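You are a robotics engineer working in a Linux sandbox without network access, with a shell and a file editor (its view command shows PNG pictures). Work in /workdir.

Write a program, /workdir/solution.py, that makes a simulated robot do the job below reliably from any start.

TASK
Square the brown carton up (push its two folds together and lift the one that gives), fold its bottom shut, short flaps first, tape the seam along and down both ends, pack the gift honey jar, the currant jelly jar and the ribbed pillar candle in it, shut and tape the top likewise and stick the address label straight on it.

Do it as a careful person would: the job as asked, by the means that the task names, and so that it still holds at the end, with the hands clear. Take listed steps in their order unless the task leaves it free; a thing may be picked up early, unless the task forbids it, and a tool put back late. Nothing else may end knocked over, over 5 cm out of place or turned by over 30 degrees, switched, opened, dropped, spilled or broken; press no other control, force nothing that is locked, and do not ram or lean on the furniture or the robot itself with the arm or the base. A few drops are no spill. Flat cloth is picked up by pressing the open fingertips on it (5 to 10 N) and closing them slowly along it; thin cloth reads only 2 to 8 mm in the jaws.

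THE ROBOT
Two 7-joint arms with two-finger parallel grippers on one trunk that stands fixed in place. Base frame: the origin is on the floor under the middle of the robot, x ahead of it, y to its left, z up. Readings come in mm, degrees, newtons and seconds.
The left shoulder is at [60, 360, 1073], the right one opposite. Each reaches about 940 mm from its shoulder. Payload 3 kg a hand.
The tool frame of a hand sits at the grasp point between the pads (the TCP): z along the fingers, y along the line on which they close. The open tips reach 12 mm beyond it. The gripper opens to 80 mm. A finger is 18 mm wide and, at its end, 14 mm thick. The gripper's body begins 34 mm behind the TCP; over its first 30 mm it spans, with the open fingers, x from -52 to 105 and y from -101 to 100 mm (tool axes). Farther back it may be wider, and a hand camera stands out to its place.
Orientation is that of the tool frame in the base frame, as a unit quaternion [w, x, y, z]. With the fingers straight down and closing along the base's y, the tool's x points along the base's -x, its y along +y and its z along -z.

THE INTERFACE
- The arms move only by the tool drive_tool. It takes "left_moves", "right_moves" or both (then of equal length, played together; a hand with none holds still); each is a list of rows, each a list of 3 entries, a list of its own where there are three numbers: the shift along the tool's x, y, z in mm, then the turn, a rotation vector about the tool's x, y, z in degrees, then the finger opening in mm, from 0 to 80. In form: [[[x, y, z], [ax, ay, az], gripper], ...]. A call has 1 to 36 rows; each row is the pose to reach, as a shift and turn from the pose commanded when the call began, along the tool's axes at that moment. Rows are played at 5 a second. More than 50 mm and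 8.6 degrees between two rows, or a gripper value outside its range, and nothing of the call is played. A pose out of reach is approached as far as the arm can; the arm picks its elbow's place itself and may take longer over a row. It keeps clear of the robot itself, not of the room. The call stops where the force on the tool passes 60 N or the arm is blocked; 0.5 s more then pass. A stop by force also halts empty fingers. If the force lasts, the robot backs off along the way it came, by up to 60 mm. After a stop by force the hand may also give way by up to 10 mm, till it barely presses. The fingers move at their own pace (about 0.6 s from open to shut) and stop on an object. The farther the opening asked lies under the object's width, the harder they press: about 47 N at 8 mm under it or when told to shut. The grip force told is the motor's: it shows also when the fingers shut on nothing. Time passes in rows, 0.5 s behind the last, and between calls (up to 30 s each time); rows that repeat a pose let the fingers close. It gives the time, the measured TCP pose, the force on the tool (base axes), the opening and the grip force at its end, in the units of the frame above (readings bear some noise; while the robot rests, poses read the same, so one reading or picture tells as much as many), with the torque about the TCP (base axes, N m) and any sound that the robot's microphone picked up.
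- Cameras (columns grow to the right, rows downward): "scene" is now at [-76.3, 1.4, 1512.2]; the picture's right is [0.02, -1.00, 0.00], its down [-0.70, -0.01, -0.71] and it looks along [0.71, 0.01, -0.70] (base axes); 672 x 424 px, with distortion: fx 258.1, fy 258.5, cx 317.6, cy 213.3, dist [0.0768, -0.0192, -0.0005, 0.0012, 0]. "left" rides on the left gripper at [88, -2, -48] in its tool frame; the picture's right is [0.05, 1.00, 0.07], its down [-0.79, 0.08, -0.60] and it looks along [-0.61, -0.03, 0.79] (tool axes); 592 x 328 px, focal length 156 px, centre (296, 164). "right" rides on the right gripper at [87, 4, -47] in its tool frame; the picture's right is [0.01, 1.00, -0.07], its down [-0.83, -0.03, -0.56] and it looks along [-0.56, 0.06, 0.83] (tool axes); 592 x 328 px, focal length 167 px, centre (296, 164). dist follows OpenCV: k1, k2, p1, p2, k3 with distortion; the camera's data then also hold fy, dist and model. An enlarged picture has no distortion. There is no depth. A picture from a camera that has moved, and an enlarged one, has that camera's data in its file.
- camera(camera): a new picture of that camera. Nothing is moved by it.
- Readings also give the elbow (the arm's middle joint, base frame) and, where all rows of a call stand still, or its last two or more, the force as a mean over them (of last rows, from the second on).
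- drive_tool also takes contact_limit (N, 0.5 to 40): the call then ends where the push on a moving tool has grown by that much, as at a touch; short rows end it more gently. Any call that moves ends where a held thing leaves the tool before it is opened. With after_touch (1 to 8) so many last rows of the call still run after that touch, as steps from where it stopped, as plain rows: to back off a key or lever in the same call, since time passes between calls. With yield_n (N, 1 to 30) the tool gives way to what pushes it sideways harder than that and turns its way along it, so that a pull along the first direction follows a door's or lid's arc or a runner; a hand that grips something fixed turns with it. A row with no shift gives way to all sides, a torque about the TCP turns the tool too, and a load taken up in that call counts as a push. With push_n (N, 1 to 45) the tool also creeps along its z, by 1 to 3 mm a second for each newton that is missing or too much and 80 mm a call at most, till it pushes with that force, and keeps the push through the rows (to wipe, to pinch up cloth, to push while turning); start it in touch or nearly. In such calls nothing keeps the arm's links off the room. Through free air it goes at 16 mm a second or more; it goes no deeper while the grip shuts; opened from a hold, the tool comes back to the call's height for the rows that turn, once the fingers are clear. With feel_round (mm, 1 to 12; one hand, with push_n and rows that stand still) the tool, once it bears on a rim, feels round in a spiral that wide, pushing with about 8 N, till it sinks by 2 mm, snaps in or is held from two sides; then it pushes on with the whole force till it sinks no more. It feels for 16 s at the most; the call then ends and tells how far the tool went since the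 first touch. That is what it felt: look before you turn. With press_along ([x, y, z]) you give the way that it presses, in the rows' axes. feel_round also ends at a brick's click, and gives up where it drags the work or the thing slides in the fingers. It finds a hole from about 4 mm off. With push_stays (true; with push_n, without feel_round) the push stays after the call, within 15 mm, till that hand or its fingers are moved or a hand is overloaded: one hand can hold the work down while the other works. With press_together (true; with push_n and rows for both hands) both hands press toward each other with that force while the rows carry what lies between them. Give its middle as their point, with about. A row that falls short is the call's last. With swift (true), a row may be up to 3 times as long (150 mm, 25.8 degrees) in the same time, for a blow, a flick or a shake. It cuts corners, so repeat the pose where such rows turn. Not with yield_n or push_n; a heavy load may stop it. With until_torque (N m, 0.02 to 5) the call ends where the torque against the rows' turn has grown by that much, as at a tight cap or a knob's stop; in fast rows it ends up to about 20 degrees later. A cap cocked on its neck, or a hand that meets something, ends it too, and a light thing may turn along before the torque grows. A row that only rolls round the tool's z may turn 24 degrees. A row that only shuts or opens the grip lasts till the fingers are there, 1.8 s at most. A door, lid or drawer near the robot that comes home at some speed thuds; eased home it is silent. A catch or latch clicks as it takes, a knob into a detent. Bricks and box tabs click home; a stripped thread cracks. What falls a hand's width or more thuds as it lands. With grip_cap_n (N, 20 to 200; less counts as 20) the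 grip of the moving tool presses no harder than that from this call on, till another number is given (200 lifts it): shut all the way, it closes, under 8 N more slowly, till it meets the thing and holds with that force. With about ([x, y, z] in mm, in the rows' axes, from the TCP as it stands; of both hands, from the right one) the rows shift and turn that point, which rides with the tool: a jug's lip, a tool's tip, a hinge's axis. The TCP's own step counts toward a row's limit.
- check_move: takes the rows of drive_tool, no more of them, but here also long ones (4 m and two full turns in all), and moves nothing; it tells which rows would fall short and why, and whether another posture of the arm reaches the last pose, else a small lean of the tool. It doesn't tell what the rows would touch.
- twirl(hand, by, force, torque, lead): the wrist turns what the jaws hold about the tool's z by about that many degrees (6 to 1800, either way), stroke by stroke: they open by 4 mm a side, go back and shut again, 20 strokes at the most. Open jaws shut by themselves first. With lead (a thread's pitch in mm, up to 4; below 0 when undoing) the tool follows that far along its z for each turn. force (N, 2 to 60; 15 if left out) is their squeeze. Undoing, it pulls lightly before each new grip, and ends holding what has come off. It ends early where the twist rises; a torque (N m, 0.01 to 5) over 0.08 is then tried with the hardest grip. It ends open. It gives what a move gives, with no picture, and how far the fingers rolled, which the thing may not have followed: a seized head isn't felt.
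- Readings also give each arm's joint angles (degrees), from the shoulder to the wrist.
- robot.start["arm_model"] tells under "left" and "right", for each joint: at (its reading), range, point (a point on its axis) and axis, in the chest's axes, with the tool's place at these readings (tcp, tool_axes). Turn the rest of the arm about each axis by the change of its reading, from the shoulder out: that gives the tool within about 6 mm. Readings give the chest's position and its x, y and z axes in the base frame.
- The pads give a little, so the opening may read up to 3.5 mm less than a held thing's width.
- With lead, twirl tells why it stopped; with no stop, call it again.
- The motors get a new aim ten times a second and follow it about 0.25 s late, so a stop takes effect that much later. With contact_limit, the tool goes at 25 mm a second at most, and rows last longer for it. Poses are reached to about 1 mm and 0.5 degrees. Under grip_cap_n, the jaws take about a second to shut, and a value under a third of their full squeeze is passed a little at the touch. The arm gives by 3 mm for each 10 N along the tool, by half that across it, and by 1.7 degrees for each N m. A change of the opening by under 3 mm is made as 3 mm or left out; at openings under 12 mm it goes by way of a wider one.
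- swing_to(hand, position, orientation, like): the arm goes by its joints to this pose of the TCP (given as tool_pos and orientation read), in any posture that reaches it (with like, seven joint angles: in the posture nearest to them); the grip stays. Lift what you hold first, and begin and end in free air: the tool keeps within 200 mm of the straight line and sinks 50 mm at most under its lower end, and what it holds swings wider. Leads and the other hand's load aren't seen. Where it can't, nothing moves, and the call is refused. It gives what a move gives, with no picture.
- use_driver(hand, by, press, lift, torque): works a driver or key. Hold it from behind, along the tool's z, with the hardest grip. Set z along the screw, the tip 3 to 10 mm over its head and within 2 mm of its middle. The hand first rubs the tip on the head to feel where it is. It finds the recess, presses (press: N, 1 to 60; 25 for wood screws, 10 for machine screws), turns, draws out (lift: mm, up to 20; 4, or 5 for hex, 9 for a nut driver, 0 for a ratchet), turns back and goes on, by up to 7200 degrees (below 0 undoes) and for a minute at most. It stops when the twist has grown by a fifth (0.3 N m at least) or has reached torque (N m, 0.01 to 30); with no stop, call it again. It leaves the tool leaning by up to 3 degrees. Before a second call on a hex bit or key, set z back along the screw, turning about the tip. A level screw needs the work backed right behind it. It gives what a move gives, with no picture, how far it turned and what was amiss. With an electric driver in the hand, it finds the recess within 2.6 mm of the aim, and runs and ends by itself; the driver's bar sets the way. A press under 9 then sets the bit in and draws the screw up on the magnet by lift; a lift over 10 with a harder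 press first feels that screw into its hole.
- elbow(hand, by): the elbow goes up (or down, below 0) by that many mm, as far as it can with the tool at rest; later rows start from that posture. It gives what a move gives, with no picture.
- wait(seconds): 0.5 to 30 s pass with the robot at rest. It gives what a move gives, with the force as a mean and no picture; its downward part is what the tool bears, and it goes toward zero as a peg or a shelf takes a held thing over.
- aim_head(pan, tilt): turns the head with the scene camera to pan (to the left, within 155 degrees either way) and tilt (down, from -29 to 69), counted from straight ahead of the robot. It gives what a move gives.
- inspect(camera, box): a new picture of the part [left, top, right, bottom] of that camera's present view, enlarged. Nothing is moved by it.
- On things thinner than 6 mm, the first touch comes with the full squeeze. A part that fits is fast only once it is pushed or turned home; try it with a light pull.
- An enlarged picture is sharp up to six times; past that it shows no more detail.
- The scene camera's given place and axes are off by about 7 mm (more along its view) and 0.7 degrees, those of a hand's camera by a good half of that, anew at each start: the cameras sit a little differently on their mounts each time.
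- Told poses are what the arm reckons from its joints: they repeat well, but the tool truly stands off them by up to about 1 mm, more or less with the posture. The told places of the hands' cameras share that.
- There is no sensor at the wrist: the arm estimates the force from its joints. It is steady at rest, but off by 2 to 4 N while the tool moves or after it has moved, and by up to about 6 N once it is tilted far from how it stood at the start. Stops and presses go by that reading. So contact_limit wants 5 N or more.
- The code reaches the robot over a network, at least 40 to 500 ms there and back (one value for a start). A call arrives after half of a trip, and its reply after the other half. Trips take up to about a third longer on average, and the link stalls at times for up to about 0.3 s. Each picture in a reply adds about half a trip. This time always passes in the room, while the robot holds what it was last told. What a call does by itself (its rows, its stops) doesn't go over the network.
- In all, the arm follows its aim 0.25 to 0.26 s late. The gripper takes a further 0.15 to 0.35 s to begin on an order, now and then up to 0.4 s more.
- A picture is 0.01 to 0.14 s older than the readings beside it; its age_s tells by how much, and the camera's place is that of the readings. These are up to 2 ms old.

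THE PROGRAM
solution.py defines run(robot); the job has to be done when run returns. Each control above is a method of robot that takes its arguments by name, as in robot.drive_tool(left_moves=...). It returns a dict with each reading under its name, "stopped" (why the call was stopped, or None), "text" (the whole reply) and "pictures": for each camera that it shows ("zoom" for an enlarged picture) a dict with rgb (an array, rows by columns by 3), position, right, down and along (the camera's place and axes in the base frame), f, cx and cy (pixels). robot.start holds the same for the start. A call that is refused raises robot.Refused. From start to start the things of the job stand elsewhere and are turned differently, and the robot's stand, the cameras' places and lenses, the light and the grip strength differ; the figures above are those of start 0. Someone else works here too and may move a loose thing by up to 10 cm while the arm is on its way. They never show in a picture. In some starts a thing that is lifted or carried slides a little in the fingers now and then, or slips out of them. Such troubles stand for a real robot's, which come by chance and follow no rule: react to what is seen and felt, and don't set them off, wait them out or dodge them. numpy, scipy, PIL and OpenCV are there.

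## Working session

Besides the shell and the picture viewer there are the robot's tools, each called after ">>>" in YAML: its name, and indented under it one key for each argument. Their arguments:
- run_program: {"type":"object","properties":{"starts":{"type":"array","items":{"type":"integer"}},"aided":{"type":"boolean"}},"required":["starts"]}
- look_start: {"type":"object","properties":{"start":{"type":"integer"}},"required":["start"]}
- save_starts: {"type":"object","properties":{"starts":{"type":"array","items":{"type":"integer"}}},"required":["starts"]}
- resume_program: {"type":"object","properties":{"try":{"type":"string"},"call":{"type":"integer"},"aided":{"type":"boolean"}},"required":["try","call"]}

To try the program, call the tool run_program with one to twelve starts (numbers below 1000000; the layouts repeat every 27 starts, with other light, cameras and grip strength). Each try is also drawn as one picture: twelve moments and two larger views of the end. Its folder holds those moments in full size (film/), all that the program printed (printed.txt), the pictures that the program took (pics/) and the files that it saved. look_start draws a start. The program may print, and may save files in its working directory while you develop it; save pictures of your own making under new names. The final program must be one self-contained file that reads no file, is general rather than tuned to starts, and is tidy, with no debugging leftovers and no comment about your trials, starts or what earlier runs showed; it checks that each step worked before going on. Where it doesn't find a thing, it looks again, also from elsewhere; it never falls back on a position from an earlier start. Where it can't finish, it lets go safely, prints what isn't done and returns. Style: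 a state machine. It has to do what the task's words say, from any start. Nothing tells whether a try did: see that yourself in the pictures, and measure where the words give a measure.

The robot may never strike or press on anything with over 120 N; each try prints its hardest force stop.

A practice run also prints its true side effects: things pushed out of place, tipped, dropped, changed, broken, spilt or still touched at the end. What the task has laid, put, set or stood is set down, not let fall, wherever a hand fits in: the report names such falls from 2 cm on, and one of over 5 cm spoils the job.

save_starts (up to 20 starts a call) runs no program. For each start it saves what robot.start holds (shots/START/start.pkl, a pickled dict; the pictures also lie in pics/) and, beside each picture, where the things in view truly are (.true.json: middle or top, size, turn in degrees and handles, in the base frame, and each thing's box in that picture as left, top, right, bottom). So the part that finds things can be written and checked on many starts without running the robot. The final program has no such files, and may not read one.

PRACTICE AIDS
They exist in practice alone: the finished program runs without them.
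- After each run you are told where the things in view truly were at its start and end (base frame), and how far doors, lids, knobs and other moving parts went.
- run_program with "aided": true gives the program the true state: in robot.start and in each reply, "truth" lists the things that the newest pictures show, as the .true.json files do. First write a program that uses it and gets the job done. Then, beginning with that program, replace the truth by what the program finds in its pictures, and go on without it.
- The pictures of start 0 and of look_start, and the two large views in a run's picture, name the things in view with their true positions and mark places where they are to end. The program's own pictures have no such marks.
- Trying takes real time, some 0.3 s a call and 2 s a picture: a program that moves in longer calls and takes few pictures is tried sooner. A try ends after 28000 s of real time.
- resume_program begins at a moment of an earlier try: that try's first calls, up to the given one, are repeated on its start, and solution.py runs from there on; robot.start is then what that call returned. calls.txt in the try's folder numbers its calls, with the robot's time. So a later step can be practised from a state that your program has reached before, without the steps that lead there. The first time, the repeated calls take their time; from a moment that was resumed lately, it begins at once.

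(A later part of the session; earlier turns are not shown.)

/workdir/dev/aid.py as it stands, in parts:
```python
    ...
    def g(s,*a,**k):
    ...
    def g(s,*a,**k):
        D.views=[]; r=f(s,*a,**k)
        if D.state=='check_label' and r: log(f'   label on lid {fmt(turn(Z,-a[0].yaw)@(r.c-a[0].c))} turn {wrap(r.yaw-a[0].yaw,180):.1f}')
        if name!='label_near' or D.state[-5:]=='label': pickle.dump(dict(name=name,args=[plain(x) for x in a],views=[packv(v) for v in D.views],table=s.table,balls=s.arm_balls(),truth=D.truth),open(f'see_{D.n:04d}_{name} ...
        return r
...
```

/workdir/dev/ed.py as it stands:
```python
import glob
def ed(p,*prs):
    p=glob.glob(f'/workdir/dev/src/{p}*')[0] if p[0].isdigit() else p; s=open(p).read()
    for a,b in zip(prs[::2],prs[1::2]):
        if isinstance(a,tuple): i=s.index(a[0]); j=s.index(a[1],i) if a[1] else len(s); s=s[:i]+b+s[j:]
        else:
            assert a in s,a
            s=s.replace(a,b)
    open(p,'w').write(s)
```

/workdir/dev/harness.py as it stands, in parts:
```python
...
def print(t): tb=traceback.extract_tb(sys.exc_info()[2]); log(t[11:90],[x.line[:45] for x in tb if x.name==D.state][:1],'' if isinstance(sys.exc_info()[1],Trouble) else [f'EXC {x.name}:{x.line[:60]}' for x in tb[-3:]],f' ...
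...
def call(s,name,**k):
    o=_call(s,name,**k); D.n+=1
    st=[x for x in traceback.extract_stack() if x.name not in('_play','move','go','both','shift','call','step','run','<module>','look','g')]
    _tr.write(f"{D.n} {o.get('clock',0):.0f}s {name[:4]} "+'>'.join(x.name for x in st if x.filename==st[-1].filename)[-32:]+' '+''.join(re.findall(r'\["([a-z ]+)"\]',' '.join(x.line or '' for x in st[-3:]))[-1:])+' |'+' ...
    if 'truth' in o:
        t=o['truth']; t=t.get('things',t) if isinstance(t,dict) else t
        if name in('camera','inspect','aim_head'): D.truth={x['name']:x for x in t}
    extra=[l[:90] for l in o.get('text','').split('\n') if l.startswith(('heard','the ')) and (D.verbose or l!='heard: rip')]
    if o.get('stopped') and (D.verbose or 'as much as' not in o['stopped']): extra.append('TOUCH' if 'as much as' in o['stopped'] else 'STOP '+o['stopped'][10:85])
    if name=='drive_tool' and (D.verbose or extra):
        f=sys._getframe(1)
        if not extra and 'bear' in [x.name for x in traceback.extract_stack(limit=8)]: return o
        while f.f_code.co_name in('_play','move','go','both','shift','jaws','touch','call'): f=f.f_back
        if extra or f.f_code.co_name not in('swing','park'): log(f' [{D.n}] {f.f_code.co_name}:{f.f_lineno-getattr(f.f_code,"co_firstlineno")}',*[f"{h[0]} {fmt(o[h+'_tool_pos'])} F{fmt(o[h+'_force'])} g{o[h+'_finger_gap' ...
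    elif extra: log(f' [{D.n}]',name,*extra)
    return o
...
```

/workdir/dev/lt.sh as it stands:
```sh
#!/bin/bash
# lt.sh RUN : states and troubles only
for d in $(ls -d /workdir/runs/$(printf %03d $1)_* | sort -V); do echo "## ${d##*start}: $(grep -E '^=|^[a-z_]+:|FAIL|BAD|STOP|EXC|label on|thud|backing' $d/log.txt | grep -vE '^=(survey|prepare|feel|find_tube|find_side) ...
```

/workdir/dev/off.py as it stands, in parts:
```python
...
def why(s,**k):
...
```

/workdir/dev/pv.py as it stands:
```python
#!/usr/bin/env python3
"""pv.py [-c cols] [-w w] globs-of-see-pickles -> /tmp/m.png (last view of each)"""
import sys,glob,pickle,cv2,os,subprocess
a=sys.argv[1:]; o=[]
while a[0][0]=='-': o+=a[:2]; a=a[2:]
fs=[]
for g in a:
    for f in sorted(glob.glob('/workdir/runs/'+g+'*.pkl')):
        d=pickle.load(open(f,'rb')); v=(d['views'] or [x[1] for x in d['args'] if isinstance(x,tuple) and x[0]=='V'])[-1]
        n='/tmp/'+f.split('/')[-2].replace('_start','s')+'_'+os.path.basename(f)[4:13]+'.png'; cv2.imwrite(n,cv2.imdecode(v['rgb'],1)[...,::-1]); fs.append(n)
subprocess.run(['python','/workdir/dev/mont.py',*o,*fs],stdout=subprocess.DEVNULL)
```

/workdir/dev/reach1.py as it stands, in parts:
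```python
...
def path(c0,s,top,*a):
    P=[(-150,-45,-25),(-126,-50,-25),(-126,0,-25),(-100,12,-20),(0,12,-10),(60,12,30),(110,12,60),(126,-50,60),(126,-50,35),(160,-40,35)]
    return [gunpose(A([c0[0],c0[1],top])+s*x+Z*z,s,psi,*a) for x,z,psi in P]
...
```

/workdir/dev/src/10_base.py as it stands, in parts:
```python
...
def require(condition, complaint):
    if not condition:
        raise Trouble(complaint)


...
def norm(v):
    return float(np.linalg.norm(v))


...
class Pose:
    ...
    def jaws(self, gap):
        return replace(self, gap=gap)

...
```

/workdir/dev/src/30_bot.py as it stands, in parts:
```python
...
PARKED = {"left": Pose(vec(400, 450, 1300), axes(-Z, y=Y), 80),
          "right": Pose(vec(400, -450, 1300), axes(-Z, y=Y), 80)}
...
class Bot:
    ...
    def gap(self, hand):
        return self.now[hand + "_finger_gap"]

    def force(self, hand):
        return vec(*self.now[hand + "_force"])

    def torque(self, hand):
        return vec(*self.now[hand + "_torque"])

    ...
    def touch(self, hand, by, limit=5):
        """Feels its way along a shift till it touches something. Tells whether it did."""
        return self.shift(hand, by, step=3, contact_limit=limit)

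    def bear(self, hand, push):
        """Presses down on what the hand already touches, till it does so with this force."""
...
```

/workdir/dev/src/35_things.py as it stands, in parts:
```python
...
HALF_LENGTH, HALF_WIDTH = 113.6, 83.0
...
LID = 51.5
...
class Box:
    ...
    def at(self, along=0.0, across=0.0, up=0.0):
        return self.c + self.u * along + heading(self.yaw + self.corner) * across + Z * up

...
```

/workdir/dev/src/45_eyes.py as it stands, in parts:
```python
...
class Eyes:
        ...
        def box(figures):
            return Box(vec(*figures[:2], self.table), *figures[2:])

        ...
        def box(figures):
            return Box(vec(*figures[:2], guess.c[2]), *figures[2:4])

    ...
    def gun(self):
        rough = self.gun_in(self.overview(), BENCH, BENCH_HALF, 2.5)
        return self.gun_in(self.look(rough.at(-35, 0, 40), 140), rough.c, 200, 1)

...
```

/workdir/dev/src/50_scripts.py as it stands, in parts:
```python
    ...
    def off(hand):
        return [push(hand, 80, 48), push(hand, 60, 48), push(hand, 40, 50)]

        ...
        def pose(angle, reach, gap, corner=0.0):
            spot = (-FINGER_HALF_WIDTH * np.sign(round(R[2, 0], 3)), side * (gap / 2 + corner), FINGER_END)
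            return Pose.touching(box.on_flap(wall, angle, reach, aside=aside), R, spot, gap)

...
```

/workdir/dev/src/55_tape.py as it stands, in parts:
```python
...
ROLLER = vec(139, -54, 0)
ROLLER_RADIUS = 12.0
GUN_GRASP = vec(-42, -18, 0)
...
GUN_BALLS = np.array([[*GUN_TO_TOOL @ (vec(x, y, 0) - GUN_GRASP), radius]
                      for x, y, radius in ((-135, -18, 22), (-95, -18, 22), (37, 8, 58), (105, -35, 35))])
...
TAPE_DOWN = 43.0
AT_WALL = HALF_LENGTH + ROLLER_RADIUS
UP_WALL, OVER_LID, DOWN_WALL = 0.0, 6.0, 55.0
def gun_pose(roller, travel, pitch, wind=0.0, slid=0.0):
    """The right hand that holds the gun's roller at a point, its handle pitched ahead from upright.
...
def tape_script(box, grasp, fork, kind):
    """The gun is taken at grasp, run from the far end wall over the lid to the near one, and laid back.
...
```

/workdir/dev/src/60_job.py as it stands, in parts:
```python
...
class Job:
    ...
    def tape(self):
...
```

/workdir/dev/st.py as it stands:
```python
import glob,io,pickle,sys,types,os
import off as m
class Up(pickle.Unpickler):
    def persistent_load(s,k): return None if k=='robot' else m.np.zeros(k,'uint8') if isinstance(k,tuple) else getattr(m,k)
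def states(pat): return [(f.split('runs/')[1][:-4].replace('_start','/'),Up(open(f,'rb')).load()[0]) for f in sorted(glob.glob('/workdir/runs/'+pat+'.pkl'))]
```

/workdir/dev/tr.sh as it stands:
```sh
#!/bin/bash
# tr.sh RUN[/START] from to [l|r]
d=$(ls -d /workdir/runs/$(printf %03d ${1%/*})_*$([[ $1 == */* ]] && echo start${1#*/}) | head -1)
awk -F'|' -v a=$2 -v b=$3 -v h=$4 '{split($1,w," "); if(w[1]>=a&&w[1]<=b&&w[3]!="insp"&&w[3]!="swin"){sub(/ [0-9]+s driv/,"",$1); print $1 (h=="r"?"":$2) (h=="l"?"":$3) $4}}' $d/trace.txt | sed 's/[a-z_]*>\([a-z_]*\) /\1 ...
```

View /tmp/m.png

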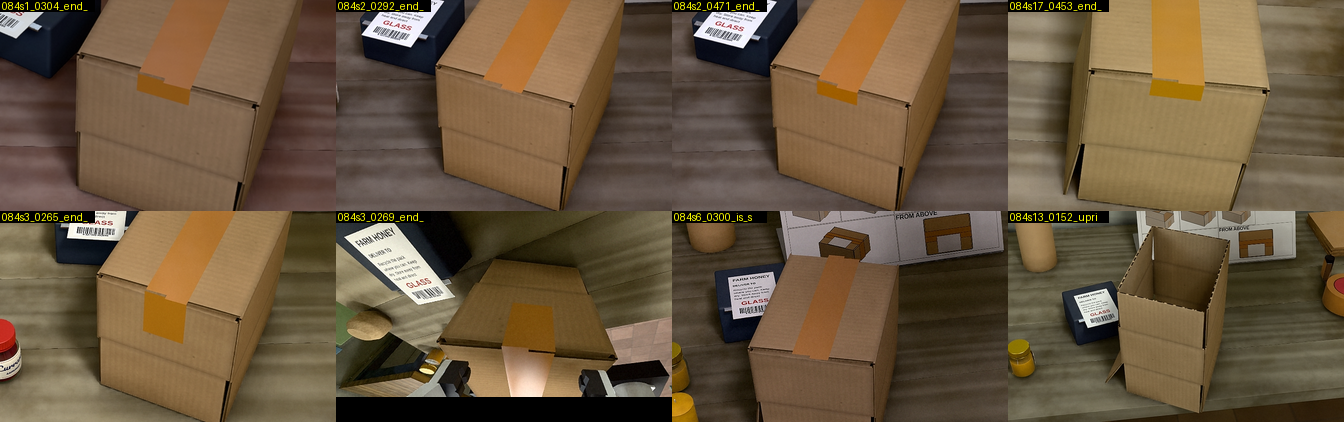

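```bash
cd /workdir/dev && sed -i "s/if name=='drive_tool' and not l.startswith(('left_','right_',/if name=='drive_tool' and not l.startswith(('left_','right_','left j','right j',/" harness.py; sed -i -E "s/ ?(right|left) joints allow a turn about the tool's z of: \[[^]]*\]//g" ../runs/084_*/trace.txt; ./tr.sh 84/3 203 256 r | cut -c1-100 | sed 's/tape>//; s/ r\* / /'
```

```text
203 land 704,-221,1143 F-2,5,-8 T0.1,-0.2,-0.6 g22.0/22 
204 touch 703,-221,1117 F-2,4,-5 T0.2,0,-0.7 g22.0/22 TOUCH
205 bear r 703,-221,1117 F-2,4,-6 T0.2,0,-0.7 g22.0/22 
206 bear r 703,-221,1116 F-2,4,-8 T0.2,0,-0.7 g22.0/22 
207 bear r 703,-221,1116 F-2,4,-8 T0.2,0,-0.7 g22.0/22 
208 climb 703,-222,1144 F-1,5,-8 T0.2,-0.2,-0.7 g22.0/22 
209 climb 830,-218,1059 F-1,4,-7 T0.2,-0.1,-0.6 g22.0/22 
210 lean 824,-215,1059 F0,4,-8 T0.2,-0.2,-0.3 g22.0/22 
211 lean 817,-212,1059 F2,3,-8 T0.1,-0.5,-0.4 g22.1/22 
212 lean 818,-212,1059 F3,2,-7 T-0.1,-0.6,-0.4 g22.3/22 
213 lean 818,-212,1058 F4,2,-8 T-0.2,-0.7,-0.6 g22.7/23 
214 lean 818,-212,1058 F4,2,-8 T-0.1,-0.8,-0.4 g22.8/22 
215 lean 818,-212,1058 F4,2,-8 T-0.2,-0.7,-0.3 g23.2/22 
216 lean 818,-212,1058 F3,1,-9 T-0.3,-0.8,-0.4 g25.8/22 heard: rip
217 lean 818,-213,1059 F3,2,-8 T-0.3,-0.8,-0.4 g28.6/22 
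218 lean 818,-214,1059 F4,2,-8 T-0.3,-1.0,-0.6 g32.1/22 
219 climb 818,-214,1102 F2,1,-7 T-0.3,-1.1,-0.6 g32.2/22 heard: rip
220 ease 824,-215,1102 F-2,5,-8 T0.3,-0.1,-0.5 g22.0/22 
221 climb 821,-213,1131 F0,5,-8 T0.1,-0.2,-0.6 g22.0/22 
222 land 773,-190,1144 F-2,4,-9 T0.3,-0.2,-0.5 g22.0/22 
223 touch 774,-189,1128 F-3,3,-6 T0.4,-0.2,-0.7 g22.0/23 heard: rip TOUCH
224 bear r 774,-189,1128 F-2,3,-6 T0.4,-0.3,-0.7 g22.0/22 
225 bear r 773,-189,1128 F-3,3,-7 T0.4,-0.3,-0.7 g22.0/22 
226 bear r 773,-189,1128 F-2,3,-8 T0.4,-0.3,-0.7 g22.0/22 
227 roll_to 771,-189,1128 F-2,2,-2 T0.4,-0.1,-0.6 g22.0/22 
228 roll_to 771,-189,1128 F-2,2,0 T0.3,-0.2,-0.5 g22.0/22 
229 roll_to 748,-177,1129 F-1,2,-1 T0.2,-0.3,-0.5 g22.0/22 heard: rip
230 tape change r 748,-176,1128 F-3,3,1 T0.4,-0.2,-0.7 g22.0/22 
231 tape change r 748,-176,1128 F-3,3,1 T0.4,-0.2,-0.7 g22.0/22 
232 bear r 748,-176,1128 F-3,3,0 T0.4,-0.3,-0.7 g22.0/22 
233 bear r 748,-176,1129 F-3,3,0 T0.4,-0.3,-0.7 g22.0/22 
234 bear r 748,-176,1129 F-3,3,0 T0.5,-0.3,-0.7 g22.0/22 
235 roll_to 748,-177,1129 F-3,3,2 T0.5,-0.3,-0.7 g22.0/22 
236 roll_to 748,-177,1129 F-3,3,2 T0.5,-0.2,-0.7 g22.0/22 
237 roll_to 718,-162,1129 F-1,3,2 T0.1,-0.4,-0.5 g22.0/23 heard: rip
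238 roll_to 689,-147,1128 F0,3,5 T0.2,-0.2,-0.5 g22.0/22 heard: rip
239 roll_to 660,-134,1129 F-1,2,4 T0.1,-0.2,-0.7 g22.0/22 heard: rip
240 roll_to 630,-119,1128 F-1,3,6 T0,-0.1,-0.7 g22.0/22 heard: rip
241 roll_to 600,-104,1128 F0,3,4 T0.3,-0.3,-0.4 g22.0/22 heard: rip
242 descend 427,-19,1067 F-4,4,-8 T0.3,0,-0.7 g22.3/22 heard: rip
243 lean 426,-18,1053 F-4,4,-8 T0.3,-0.1,-0.6 g22.3/22 
244 lean 433,-22,1053 F-5,6,-9 T0.5,0.1,-0.8 g23.0/22 
245 lean 433,-22,1053 F-6,6,-8 T0.5,0.2,-0.8 g23.0/22 
246 lean 434,-22,1053 F-5,6,-9 T0.5,0.4,-0.7 g23.5/22 
247 lean 433,-22,1053 F-4,6,-9 T0.6,0.3,-0.6 g26.2/22 
248 lean 433,-22,1053 F-7,7,-9 T0.7,0.4,-0.7 g29.4/22 heard: rip
249 lean 433,-21,1053 F-8,7,-9 T0.7,0.8,-0.7 g32.9/22 
250 descend 433,-22,1014 F-6,6,-6 T0.3,0.9,-0.6 g32.9/22 heard: rip
251 cut 457,-34,1036 F-6,4,-8 T0.6,0.6,-0.7 g32.8/22 
252 cut 467,-38,1044 F-6,6,-7 T0.5,0.7,-0.7 g32.8/22 heard: snap
253 ease 457,-34,1044 F-2,3,-6 T0.1,0.2,-0.7 g23.8/22 
254 tape back 712,-679,919 F-1,1,-4 T0.1,0.2,0 g22.0/22 
255 tape lay 711,-680,784 F-1,1,-4 T0.1,0.1,0 g22.0/22 
256 touch 712,-680,775 F-1,2,-2 T-0.1,0.1,0.1 g22.0/22 TOUCH
```

```bash
cd /workdir/dev && sed -n '/^UP_WALL/p;/^GUN_GRASP/p;/^class TapeRun/,$p' bak/src_074/55_tape.py
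```

```text
GUN_GRASP = vec(-55, -18, 0)
class TapeRun:
    """One pass of the gun's roller up the far end wall, along the seam and down the near end wall.

    Places are those of the roller's axle: along u from the carton's middle, and up from its lid.
    The push of the roller is read after each stretch and corrected in the next.
    """
    PUSH, WALL_PUSH, HOLD = 12.0, 8.0, 27.0
    TWIST = math.radians(2.6e-3)
    ROUNDING = 4.0
    edge = HALF_LENGTH - ROUNDING

    def __init__(self, bot, box, start):
        self.bot, self.box = bot, box
        self.first = math.degrees(math.asin(start.R[:, 0] @ -box.u))
        self.origin = box.at(up=LID)
        self.grasp_error = 0.0
        self.along = 0.0
        self.tare = bot.force("right")

    def roller(self):
        pose = self.bot.pose("right")
        return pose.p + pose.R @ GUN_TO_TOOL @ (ROLLER - GUN_GRASP + X * self.grasp_error)

    def pose(self, along, up, pitch, facing=0.0, push=0.0):
        """The pose that pushes the roller on a face whose normal leans from upright toward u by facing."""
        roller = self.origin + self.box.u * along + Z * up
        pose = gun_pose(roller, -self.box.u, pitch)
        pose = pose.by(pose.R[:, 0] * self.grasp_error)
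        force, lever = -push * self.normal(facing), roller - pose.p
        return pose.by(0.2 * force + self.TWIST * np.cross(np.cross(lever, force), lever))

    def normal(self, facing):
        return Z * cos(facing) + self.box.u * sin(facing)

    def pitch_at(self, along):
        return np.interp(along, [-self.edge, -60, 0, 70, self.edge], [55, 38, 15, 2, self.first])

    def press(self, places, facing, push=PUSH):
        """Rolls through places (along, up, pitch) on one face, then corrects where that face is."""
        self.bot.go("right", *(self.pose(*place, facing, push) for place in places), step=10, hold=2)
        normal = self.normal(facing)
        felt = (self.bot.force("right") - self.tare) @ normal
        give = norm(self.pose(*places[-1], facing, 1).p - self.pose(*places[-1]).p)
        self.origin = self.origin - normal * np.clip(0.7 * (push - felt) * min(give, 0.8), -3, 5)
        return felt

    def find_wall(self, side):
        """Feels for the far (1) or near (-1) end wall."""
        out = self.box.u * side
        if not self.bot.touch("right", -out * 55):
            raise Trouble("the gun's roller finds no end wall")
        self.origin = self.origin + out * ((self.roller() - self.origin) @ out - HALF_LENGTH - ROLLER_RADIUS)
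        self.bot.bear("left", self.HOLD)

    def climb(self):
        self.find_wall(1)
        wall, radius = HALF_LENGTH + ROLLER_RADIUS, ROLLER_RADIUS + self.ROUNDING
        for up in (-TAPE_DOWN, -30, -8):
            self.press([(wall, up, self.first)], 90, self.WALL_PUSH)
        corner = [self.pose(self.edge + radius * sin(facing), radius * cos(facing) - self.ROUNDING, self.first,
                            facing, 7) for facing in (90, 75, 60, 45, 30, 15)]
        self.bot.go("right", *corner, step=10)

    def find_lid(self):
        self.along = self.edge - 5
        for _ in range(3):
            if abs(self.press([(self.along, ROLLER_RADIUS, self.pitch_at(self.along))], 0) - self.PUSH) < 4:
                break

    def roll_to(self, along):
        count = math.ceil((self.along - along) / 32)
        for self.along in np.linspace(self.along, along, count + 1):
            self.press([(self.along, ROLLER_RADIUS, self.pitch_at(self.along))], 0)

    def descend(self):
        wall = -HALF_LENGTH - ROLLER_RADIUS
        self.bot.go("right", self.pose(-self.edge, ROLLER_RADIUS, 55, 0, self.PUSH), self.pose(wall + 5, 10, 55, 0, 7),
                    self.pose(wall - 4, 2, 55, 0, 3), self.pose(wall - 7, -9, 55), step=6, hold=2)
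        self.find_wall(-1)
        for up in (-10, -30, -TAPE_DOWN):
            self.press([(wall, up, 55)], -90, self.WALL_PUSH)

    def cut(self):
        """Tips the handle up till the blade parts the tape. Tells whether that was heard."""
        wall = -HALF_LENGTH - ROLLER_RADIUS
        for pitch in (48, 43, 39, 35, 31):
            self.bot.go("right", self.pose(wall - max(0, 43 - pitch) * 0.45, -TAPE_DOWN, pitch, -90, 7), hold=2)
            if parted := "snap" in self.bot.now["text"]:
                break
        self.bot.go("right", self.pose(wall - 35, -TAPE_DOWN, pitch), step=10)
        return parted
```

```bash
cd /workdir/dev && python - <<'EOF'
import re,glob
for s in (1,2,3,4,6,17):
    L=open(f'/workdir/runs/084_start{s}/trace.txt').read().split('\n'); i=0
    def R(l):
        m=re.search(r'r\*? \S+ F(\S+) T(\S+) g(\S+)/(\d+) \|(.*)',l); F=[float(x) for x in m[1].split(',')]; T=[float(x) for x in m[2].split(',')]
        return F[0]*.9-F[1]*.44, T[0]*.44+T[1]*.9, float(m[3]), m[4], m[5].count('rip')
    while i<len(L):
        if '>lean' in L[i]:
            j=i
            while '>lean' in L[j]: j+=1
            r=[R(l) for l in L[i:j+1]]
            if 'climb' in L[j]: print(s,L[i].split()[0],'grip',r[0][3],' '.join(f'{x[1]-r[0][1]:.1f}/{x[2]:.1f}'+'R'*x[4] for x in r[1:]))
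            i=j
        i+=1
EOF
./tr.sh 84/2 229 244 r | cut -c1-100 | sed 's/tape>//; s/ r\* / /'; ls ../runs/084_start2/film/ | tr '\n' ' '
```

```text
1 243 grip 28 -0.9/22.0R -0.8/22.0 -0.9/22.4 -0.8/22.8 -0.9/22.8 -1.0/23.4 -0.5/23.4RR
1 338 grip 28 -0.4/22.0R -0.8/22.0 -0.8/22.4 -0.8/22.8 -1.0/22.8 -0.5/23.1RR
1 416 grip 28 -0.8/22.0R -0.9/22.0 -0.8/22.4 -0.9/22.8 -0.9/22.8 -1.0/23.1 -0.5/23.4RR
1 494 grip 28 -0.3/22.0R -0.7/22.0 -0.7/22.4 -0.7/22.8 -0.8/22.8 -0.9/23.1 -1.0/25.5 -0.9/25.9R
1 590 grip 28 -0.5/22.0R -0.8/22.0 -0.8/22.4 -0.8/22.4 -0.9/22.8 -0.8/23.1 -1.0/25.5 -1.1/28.3 -1.1/28.3R
2 230 grip 20 -0.6/22.1 -0.7/22.4 -0.7/22.6 -0.6/23.0R -0.6/23.3 -0.7/26.0 -0.8/28.9 -1.0/32.2 -0.9/32.4R
2 326 grip 20 -0.4/22.2 -0.7/22.6 -0.6/22.8 -0.7/23.1 -0.7/25.5R -0.8/28.5 -0.9/31.9 -1.3/35.8 -1.1/36.0R
2 416 grip 20 -0.3/22.1 -0.4/22.4 -0.4/23.0 -0.4/23.1 -0.5/25.7 -0.7/28.7R -0.8/32.2 -0.9/36.3 -1.0/36.3R
3 210 grip 22 -0.3/22.1 -0.5/22.3 -0.6/22.7 -0.7/22.8 -0.6/23.2 -0.8/25.8R -0.8/28.6 -0.9/32.1 -1.0/32.2R
4 233 grip 61 -0.7/21.8R -0.9/21.8 -1.3/21.8 0.0/21.8R
6 256 grip 38 -0.8/21.8R -1.1/22.2 -0.6/22.2RR
6 330 grip 38 -0.4/21.8R -0.8/22.2 -0.9/22.2 -0.6/22.2RR
6 404 grip 38 -0.8/21.8R -1.1/22.2 -0.5/22.2R
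17 242 grip 25 -0.7/22.0R -0.8/22.0 -0.9/22.3 -0.9/22.6 -0.4/22.6RR
17 318 grip 25 -0.4/22.0R -0.9/22.3 -0.9/22.3 -0.9/22.6 -0.9/22.9 -0.9/23.2 -1.1/25.4 -1.0/25.7RR
17 399 grip 25 -0.5/22.0R -0.7/22.3 -0.8/22.3 -1.0/22.6 -0.4/22.6RR
229 climb 828,-228,1072 F4,0,-5 T-0.1,0.3,0.3 g22.0/20 
230 lean 823,-225,1072 F5,0,-5 T-0.1,0.4,0.3 g22.0/20 
231 lean 816,-222,1072 F8,-2,-5 T-0.2,-0.2,0.4 g22.1/20 
232 lean 816,-222,1072 F7,-2,-4 T-0.5,-0.2,0.3 g22.4/19 
233 lean 816,-222,1072 F6,-2,-5 T-0.5,-0.2,0.2 g22.6/21 
234 lean 816,-222,1073 F8,-2,-5 T-0.4,-0.1,0.3 g23.0/20 heard: rip
235 lean 816,-222,1073 F7,0,-6 T-0.3,-0.2,0.2 g23.3/20 
236 lean 816,-223,1073 F7,-2,-6 T-0.4,-0.2,0.3 g26.0/20 
237 lean 816,-223,1072 F7,-1,-4 T-0.5,-0.3,0.1 g28.9/20 
238 lean 817,-224,1073 F8,-2,-4 T-0.7,-0.4,0.2 g32.2/20 
239 climb 816,-224,1116 F8,-2,-5 T-0.6,-0.4,0.2 g32.4/20 heard: rip
240 ease 822,-225,1115 F3,0,-5 T-0.1,0.4,0.1 g22.0/20 
241 climb 819,-223,1145 F3,0,-6 T-0.1,0.4,0.1 g22.0/20 
242 land 771,-199,1157 F3,1,-4 T-0.2,0.6,0.2 g22.0/20 
243 touch 772,-198,1142 F2,0,-3 T0,0.4,0.2 g22.0/20 heard: rip TOUCH
244 bear r 772,-198,1142 F3,-1,-3 T0,0.4,0.2 g22.0/20 
00_0s.png 01_37s.png 02_76s.png 03_117s.png 04_170s.png 05_247s.png 06_350s.png 07_491s.png 08_688s.png 09_808s.png 10_958s.png 11_1049s.png 
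```

```bash
cd /workdir/dev && python pv.py '084_start6/see_0300_is' '084_start13/see_0173_up' '084_start0/see_004[6-9]_good_jel' '084_start0/see_005[0-5]_good_jel' '084_start4/see_028[7-9]_gun'; ls /tmp/084s0_* /tmp/084s4_*; python mont.py -c 3 -w 448 /tmp/084s6_0300*.png /tmp/084s13_0173*.png $(ls /tmp/084s0_* | tail -2) $(ls /tmp/084s4_* | tail -1) $(ls ../runs/084_start3/pics/*zoom.png | tail -2 | head -1) >/dev/null
```

```text
/tmp/084s0_0052_good.png
/tmp/084s0_0054_good.png
/tmp/084s4_0287_gun_.png
/tmp/084s4_0289_gun_.png
```

View /tmp/m.png

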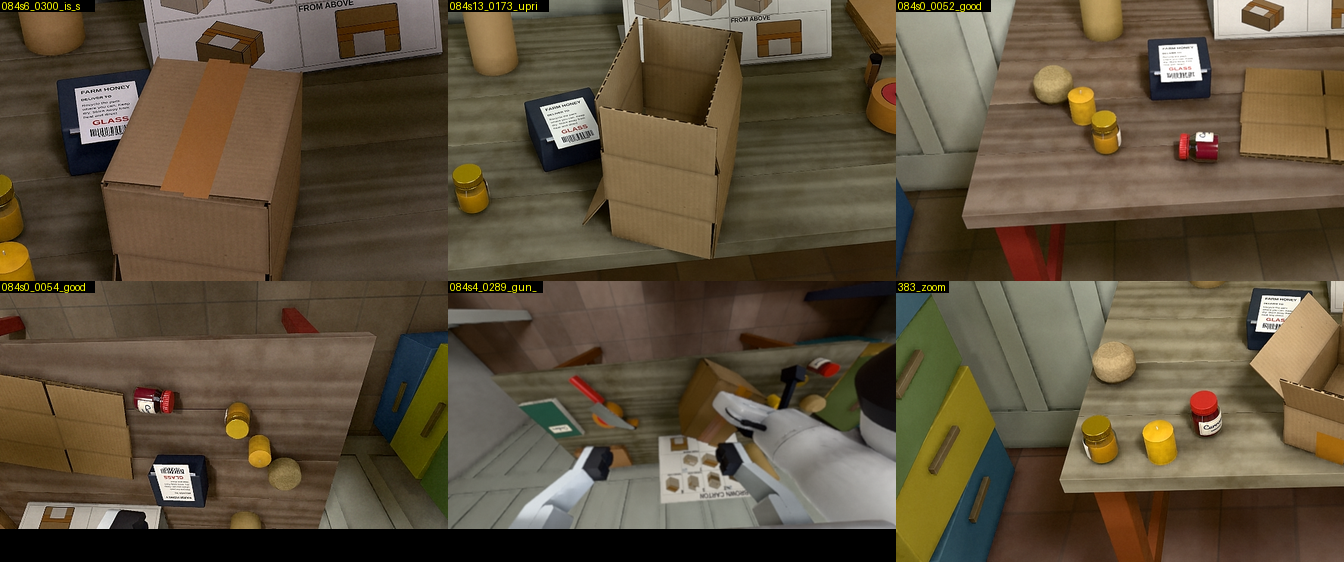

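```bash
cd /workdir/dev && python - <<'EOF'
from ed import ed
ed('55','UP_WALL, OVER_LID, DOWN_WALL = 0.0, 6.0, 55.0','UP_WALL, OVER_LID, DOWN_WALL = 0.0, 6.0, 88.0',
'gun(-AT_WALL, -TAPE_DOWN, DOWN_WALL, wind=-30)','gun(-AT_WALL, -TAPE_DOWN, DOWN_WALL)',
('    LID_PUSH, WALL_PUSH, HOLD',None),'''    FAR_PUSH, LID_PUSH, NEAR_PUSH, HOLD = 6.5, 11.0, 8.5, 27.0

    def __init__(self, bot, box):
        self.bot, self.box = bot, box
        self.slid = self.wind = self.along = 0.0
        self.sink = 2.0
        self.tare = np.zeros(3)

    def go(self, *places, across=0.0, step=10):
        """Takes the roller through places (along, up, pitch)."""
        poses = [gun_pose(self.box.at(along, across, LID + up), -self.box.u, pitch, self.wind, self.slid)
                 for along, up, pitch in places]
        self.bot.go("right", *poses, step=step, angle=5, hold=2)

    def missing(self, push, outward):
        return push - (self.bot.force("right") - self.tare) @ outward

    def feel(self, by, what):
        """Moves the roller till it touches. Tells how far that was."""
        self.tare, start = self.bot.force("right"), self.bot.pose("right").p
        require(self.bot.touch("right", by), f"the gun's roller does not find {what}")
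        self.bot.bear("left", self.HOLD)
        return norm(self.bot.pose("right").p - start)

    def land(self, along, across=0.0):
        """Feels for the lid, which tells how far the gun has slid out of the jaws."""
        self.along = along
        self.go((along, 40, OVER_LID), across=across, step=20)
        self.slid += 40 - ROLLER_RADIUS - self.feel(-Z * 60, "the lid")

    def climb(self):
        """The wrist's roll presses the roller on the far wall. That prises weak jaws apart, so it goes by torque."""
        bot = self.bot
        self.go((self.along, 40, OVER_LID), across=-60)
        self.go((AT_WALL + 15, 40, UP_WALL), (AT_WALL + 15, -TAPE_DOWN, UP_WALL), step=25)
        self.go((AT_WALL + 8, -TAPE_DOWN, UP_WALL))
        tare, width = bot.torque("right"), bot.gap("right")
        wanted = self.FAR_PUSH * (ROLLER[0] - GUN_GRASP[0]) / 1000
        self.wind = 2.2 * wanted
        for up in np.linspace(-TAPE_DOWN, 0, 3, endpoint=False):
            while True:
                self.go((AT_WALL, up, UP_WALL), step=6)
                missing = wanted - (tare - bot.torque("right")) @ self.box.v
                prised = bot.gap("right") > width + 1
                if missing < 0.2 or self.wind > 26:
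                    break
                require(prised or self.wind < 12, "the gun's roller does not find the far wall")
                self.wind += 7 if prised else max(1, 2 * missing)
        self.go((AT_WALL, 0, UP_WALL), step=6)
        self.wind = 0.0
        self.go((AT_WALL, 0, UP_WALL), (AT_WALL + 8, 0, UP_WALL), (AT_WALL + 5, 30, UP_WALL))

    def roll_to(self, end):
        for self.along in (self.along, *np.linspace(self.along, end, math.ceil((self.along - end) / 35) + 1)):
            self.go((self.along, ROLLER_RADIUS - self.sink, OVER_LID))
            self.sink += np.clip(0.18 * self.missing(self.LID_PUSH, Z), -3, 3)

    def descend(self):
        """The gun points at the near wall, so that the push runs along its handle."""
        self.go((-HALF_LENGTH + 2, ROLLER_RADIUS - self.sink, OVER_LID), (-AT_WALL - 4, 18, OVER_LID),
                (-AT_WALL - 14, 8, DOWN_WALL), (-AT_WALL - 14, -8, DOWN_WALL), (-AT_WALL - 11, -8, DOWN_WALL))
        self.along = self.feel(self.box.u * 30, "the near wall") - AT_WALL - 11 + 1
        for up in (-8, *np.linspace(-8, -TAPE_DOWN, 4)):
            self.go((self.along, up, DOWN_WALL), step=6)
            self.along += np.clip(0.25 * self.missing(self.NEAR_PUSH, -self.box.u), -2, 3)

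    def cut(self):
        """Tips the handle up till the blade is heard to part the tape."""
        for pitch in range(70, 19, -5):
            self.go((self.along, -TAPE_DOWN, pitch))
            if "snap" in self.bot.now["text"]:
                break
            self.along += np.clip(0.8 * self.missing(5, -self.box.u), -3, 4)
        self.go((-AT_WALL - 25, -TAPE_DOWN, pitch))
''')
ed('55','''(-AT_WALL - 4, 18, OVER_LID),
                (-AT_WALL - 14, 8, DOWN_WALL),''','''(-AT_WALL - 4, 18, OVER_LID))
        self.go(*((-AT_WALL - 10, 14, pitch) for pitch in np.linspace(OVER_LID, DOWN_WALL, 7)[1:]),
               ''','for pitch in range(70, 19, -5):','for pitch in (76, 64, 54, *range(46, 19, -5)):')
EOF
python b.py -r 84/2 218 -s turn_over; cat > /tmp/t.py <<'EOF'
import sys; sys.path.insert(0,'/workdir/dev')
from st import *; from off import *
import off
for tag,j in states('084*/st_02[0-4]?_tape')+states('084*/st_01??_tape')+states('074_start8/st_*_tape'):
    off.bot=j.bot; grasp=j.taping['reach'][0][1].jaws(0); j.bot.aim['right']=PARKED['right']
    print(tag[:8],j.box.c,[why(tape_script(j.box,grasp,j.bot.aim['left'],k),staying=['left'],loads={'right':GUN_BALLS}) for k in (0,)])
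EOF
python /tmp/t.py
```

```text
resume 084_start2 call 218
ok
084/1/st [ 677. -159.  872.] ['13 | left 37 (j4 37 @change2; trunk 63 @lift1) | right 13 (j4 13 @finish2; trunk 84 @finish2) | apart 69 @start2 l7/end- hh 65']
084/17/s [ 701. -151.  866.] ['17 | left 28 (j4 28 @change2; trunk 62 @lift1) | right 17 (j4 18 @finish2; trunk 92 @finish2) | apart 69 @start2 l7/end- hh 64']
084/2/st [ 672. -147.  878.] ['15 | left 38 (j4 38 @change2; trunk 65 @start2) | right 15 (j5 15 @finish2; trunk 75 @finish2) | apart 67 @start2 l7/end- hh 62']
084/4/st [ 696. -159.  868.] ['17 | left 34 (j4 34 @change2; trunk 60 @reach0) | right 17 (j4 17 @finish2; trunk 107 @finish2) | apart 69 @start2 l7/end- hh 65']
084/6/st [ 678. -185.  875.] ['13 | left 28 (j4 28 @change2; trunk 50 @lift1) | right 13 (j4 13 @finish2; trunk 95 @finish2) | apart 70 @start2 l7/end- hh 65']
084/3/st [ 672. -139.  867.] ['15 | left 36 (j4 41 @change2; trunk 36 @rise1) | right 15 (j4 15 @finish2; trunk 76 @finish2) | apart 65 @start2 l7/end- hh 60']
074/8/st [ 681. -147.  878.] ['15 | left 34 (j4 34 @change2; trunk 63 @reach0) | right 15 (j5 15 @finish2; trunk 78 @finish2) | apart 60 @start2 l7/end- hh 56']
074/8/st [ 677. -151.  800.] ['15 | left 34 (j4 34 @change2; trunk 55 @rise1) | right 15 (j5 15 @finish2; trunk 81 @finish2) | apart 63 @start2 l7/end- hh 59']
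```

>>> resume_program:
  try: "084_start2"
  call: 218
  aided: true

```text
start 2: the program ran to its end; ended at 637 s after 83 calls; force stops 0; side effects: none; picture: runs/085_start2/film.png
truly, at the start (base frame, mm): brown carton middle [696.0, -253.0, 751.0], turned -98.0 degrees; gift honey jar middle [735.0, -83.0, 784.0], turned 71.0 degrees; brown carton inside top [654.0, -247.0, 833.0], turned -98.0 degrees; currant jelly jar middle [754.0, 133.0, 784.0], turned 48.0 degrees; ribbed pillar candle middle [701.0, 3.0, 779.0], turned 50.0 degrees; address label middle [849.0, 11.0, 825.0], turned -117.0 degrees; parcel string ball middle [737.0, 223.0, 779.0], turned -70.0 degrees; brown carton back bottom flap middle [585.0, -399.0, 761.0], turned to 0.0 degrees (shut 90.0, open 0.0); brown carton front bottom flap middle [608.0, -240.0, 751.0], turned to 0.0 degrees (shut 90.0, open 0.0); label feeder middle [872.0, -1.0, 787.0], turned -117.0 degrees; brown carton back wall middle [673.0, -411.0, 761.0], turned to 178.0 degrees (shut 90.0, open 0.0); brown carton left bottom flap middle [616.0, -211.0, 758.0], turned to 0.0 degrees (shut 90.0, open 0.0); brown carton left wall middle [700.0, -223.0, 758.0], turned to 2.0 degrees (shut 90.0, open 0.0); brown carton back top flap middle [761.0, -424.0, 761.0], turned to 0.0 degrees (shut 90.0, open 0.0); brown carton front top flap middle [784.0, -266.0, 751.0], turned to 0.0 degrees (shut 90.0, open 0.0); brown carton left top flap middle [784.0, -236.0, 758.0], turned to 0.0 degrees (shut 90.0, open 0.0)
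truly, at the end (base frame, mm): brown carton middle [636.0, -221.0, 878.0], turned -27.0 degrees; gift honey jar middle [591.0, 239.0, 784.0], turned 71.0 degrees; brown carton inside top [673.0, -148.0, 920.0], turned -27.0 degrees; currant jelly jar middle [754.0, 133.0, 784.0], turned 48.0 degrees; ribbed pillar candle middle [584.0, 155.0, 779.0], turned 50.0 degrees; address label middle [849.0, 11.0, 825.0], turned -117.0 degrees
truly, parts that move: brown carton back bottom flap turns from 90 (shut) to 0 (open) degrees: 0 at the start, -6.2 to 90.3 on the way, 90.3 at the end; brown carton front bottom flap turns from 90 (shut) to 0 (open) degrees: 0 at the start, -135.7 to 90.3 on the way, 90.2 at the end; brown carton back wall turns from 90 (shut) to 0 (open) degrees: 178 at the start, 45 to 178 on the way, 92.3 at the end; brown carton left bottom flap turns from 90 (shut) to 0 (open) degrees: 0 at the start, -0.7 to 116 on the way, 90 at the end; brown carton left wall turns from 90 (shut) to 0 (open) degrees: 2 at the start, 2 to 135 on the way, 87.7 at the end; brown carton back top flap turns from 90 (shut) to 0 (open) degrees: 0 at the start, 0 to 8.8 on the way, 1.5 at the end; brown carton front top flap turns from 90 (shut) to 0 (open) degrees: 0 at the start, -3.4 to 4.6 on the way, 1.3 at the end; brown carton left top flap turns from 90 (shut) to 0 (open) degrees: 0 at the start, 0 to 0.4 on the way, 0.3 at the end
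```

```bash
cd /workdir/dev && ./lt.sh 85; ./tr.sh 85 263 290 r | cut -c1-100 | sed 's/tape>//; s/ r\* / /'; python pv.py -w 400 '085*/see_*_end'
```

```text
## 2: tap@218 cta@289 == turn_over @299 t=636 
263 roll_to 602,-112,1142 F6,0,4 T0,0.2,0.4 g22.0/20 heard: rip
264 descend 570,-95,1147 F4,0,-5 T0,0.4,0.4 g22.0/20 heard: rip
265 descend 376,4,964 F2,0,-5 T-0.1,0.6,0.1 g22.1/20 
266 descend 376,4,964 F2,0,-5 T-0.1,0.6,0.2 g22.1/20 
267 descend>touch 385,-1,964 F4,1,-4 T0,0.7,0.2 g22.4/20 heard: rip TOUCH
268 descend>bear r 385,-1,964 F4,1,-5 T0,0.7,0.2 g22.4/20 
269 descend>bear r 385,-1,965 F4,1,-4 T0,0.7,0.2 g22.4/20 
270 descend>bear r 385,-1,964 F4,1,-5 T0,0.6,0.1 g22.4/20 
271 descend 387,0,965 F3,0,-5 T-0.1,0.7,0.2 g22.4/20 
272 descend 388,0,965 F0,2,-5 T0.1,0.7,0.2 g22.4/19 
273 descend 388,-1,953 F-1,4,-5 T0.1,0.8,0.1 g22.4/20 heard: rip
274 descend 390,-1,941 F-1,4,-4 T-0.1,0.7,0.1 g22.4/19 
275 descend 390,-1,930 F-3,4,-3 T-0.2,0.8,0 g22.6/20 heard: rip
276 cut 404,-9,970 F4,1,-6 T0.1,0.6,0.1 g23.1/20 
277 cut 426,-20,1006 F2,1,-4 T-0.1,0.8,0 g23.3/20 
278 cut 450,-32,1032 F2,1,-6 T0,0.6,0 g23.7/20 
279 cut 472,-44,1050 F0,2,-5 T-0.1,0.9,-0.1 g23.8/20 heard: snap
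280 cut 435,-24,1050 F4,-1,-4 T-0.2,0.6,0.5 g23.8/20 
281 tape back 705,-648,940 F1,1,-4 T-0.2,0.5,0 g22.0/20 
282 tape back 710,-663,927 F1,1,-3 T-0.1,0.4,0 g22.0/20 
283 tape lay 709,-664,792 F1,1,-2 T-0.2,0,0 g22.0/20 
284 touch 709,-664,785 F2,0,-1 T-0.1,0.2,0 g22.0/20 TOUCH
285 jaws 709,-664,784 F1,1,2 T0.1,0.1,0 g40/0 
286 tape right 711,-663,895 F1,-1,0 T0.2,0,-0.2 g40/0 
287 park 590,-606,1081 F1,-1,0 T0.1,0.2,0 g40/0 
```

View /tmp/m.png

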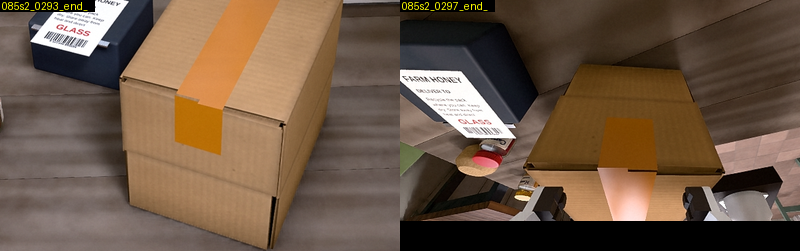

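```bash
cd /workdir/dev; ./tr.sh 84/13 142 147 r | cut -c1-130;  ./tr.sh 84/2 124 129 r | cut -c1-130; grep -A1 -h "=find_tube\|=square" ../runs/084_start{13,2}/log.txt | grep -v "^[=-]"; for s in 1 2 3 4 6 13 17; do grep upri ../runs/084_start$s/log.txt | head -3 | sed 's/upri//; s/\[nan,nan,nan,nan\] tilt 90//; s/fit 0//' | tr '\n' ' ' | tr -s ' '; echo; done; ./tr.sh 84/1 182 186 r | cut -c1-100; ./tr.sh 84/2 187 190 r | cut -c1-100; grep -h "crease_between" ../runs/084_*/trace.txt | grep -c TOUCH
```

```text
142 stand_up approach r* 527,-400,903 F1,1,1 T0,-0.2,0.2 g44.0/0 
143 gently reach r* 556,-366,903 F0,0,0 T-0.2,-0.3,0.1 g44.0/0 
144 jaws r* 556,-366,903 F0,0,0 T-0.2,-0.3,0.1 g3.3/24 
145 stand_up raise r* 717,-130,1040 F-2,-4,39 T-0.5,-0.1,0.1 g3.5/25 
146 stand_up set down r* 716,-131,990 F0,-3,7 T-1.1,0,0.2 g4.4/30 
147 jaws r* 716,-128,987 F0,1,1 T-0.1,0.1,0.1 g30.4/0 
124 stand_up approach r* 485,-348,913 F2,2,-1 T-0.2,0.3,-0.1 g43.9/0 
125 gently reach r* 516,-316,913 F2,1,-2 T-0.1,0.1,-0.1 g43.9/0 
126 jaws r* 516,-316,913 F2,1,0 T-0.1,0.1,-0.1 g3.4/20 
127 stand_up raise r* 719,-88,1028 F1,0,-2 T0.3,0.2,0 g3.4/20 
128 stand_up set down r* 719,-88,998 F1,1,0 T-0.2,0.1,0.1 g3.4/20 
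129 jaws r* 719,-88,998 F1,0,0 T0,0.2,0.1 g30.4/0 
   lyin 653,-293,-62,88 e -0,-0,0,0,-4 fit 0.57
   lyin 665,-167,-27,88 fit 0.24 FAIL
   lyin 612,-244,-63,88 e -0,-0,-0,-0,-5 fit 0.53
   lyin 681,-112,-26,88 fit 0.28 FAIL
 669,-149,-26,88 e 11,-4,-0,-5 [-2,4,-1,1] .51 646,-146,-19,88 e 8,-4,-1,-6 [-2,1,-1,-71] .58 665,-145,-26,88 e -1,0,-1,-0 [61,58,-1,-70] .51 
 666,-151,-26,88 e 7,-5,0,-6 [-1,-0,-0,-0] .59 651,-148,-19,88 e 8,-4,0,-6 [-1,0,-1,-75] .59 668,-141,-28,88 e -2,0,0,-1 [61,60,-2,-70] .57 
 662,-150,-26,88 e 9,-6,-0,-7 [-1,1,-0,0] .59 648,-147,-17,88 e 10,-4,-0,-7 [-1,1,-1,-70] .59 669,-139,-27,88 e -2,1,-0,1 [61,60,-2,-68] .62 
 685,-150,-26,88 e 8,-4,0,-6 [-1,-1,-0,-0] .55 670,-147,-18,88 e 10,-4,-1,-5 [-1,-2,-1,-77] .55 687,-142,-23,88 e -2,-0,-0,0 [61,58,-3,-70] .52 
 676,-181,-26,88 e 7,-5,-0,-5 [-1,0,-0,-0] .63 661,-178,-19,88 e 8,-4,-0,-5 [-1,0,-1,-72] .63 675,-174,-26,88 e -1,-1,-0,-0 [60,57,-2,-70] .60 
 649,-205,-27,88 [nan,nan,nan,0] tilt 91 e 3,-4,0,-3 [-1,1,2,3] .50 649,-209,-25,88 [nan,nan,nan,15] tilt 91 e 5,-1,-0,-2 [-4,3,-2,2] .49 649,-209,-25,88 [nan,nan,nan,15] tilt 91 e -0,-3,-0,-2 [90,90,95,78] .39 
 696,-149,-26,88 e 8,-5,-0,-6 [-1,1,-1,0] .62 680,-147,-19,88 e 8,-5,0,-6 [-1,1,-1,-74] .62 694,-143,-26,88 e -1,-2,-0,-1 [61,55,-1,-71] .55 
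183 fold_long approach r* 628,-209,992 F0,1,0 T-0.1,-0.1,0 g80.1/0 
184 gently keep r* 629,-209,932 F-2,1,4 T0,-0.1,0.1 g79.8/0 
185 bear r* 629,-209,926 F-1,2,4 T-0.2,-0.1,0.3 g79.8/0 
186 bear r* 629,-209,920 F-1,2,4 T0,0,0.2 g80.1/0 
188 fold_long approach r* 627,-203,998 F1,-1,1 T0.2,0.1,-0.1 g79.7/0 
189 gently keep r* 628,-204,939 F0,2,7 T-0.1,0,0 g79.3/0 
190 bear r* 628,-203,938 F-3,0,18 T-0.3,-0.2,-0.2 g79.3/0 
3
```

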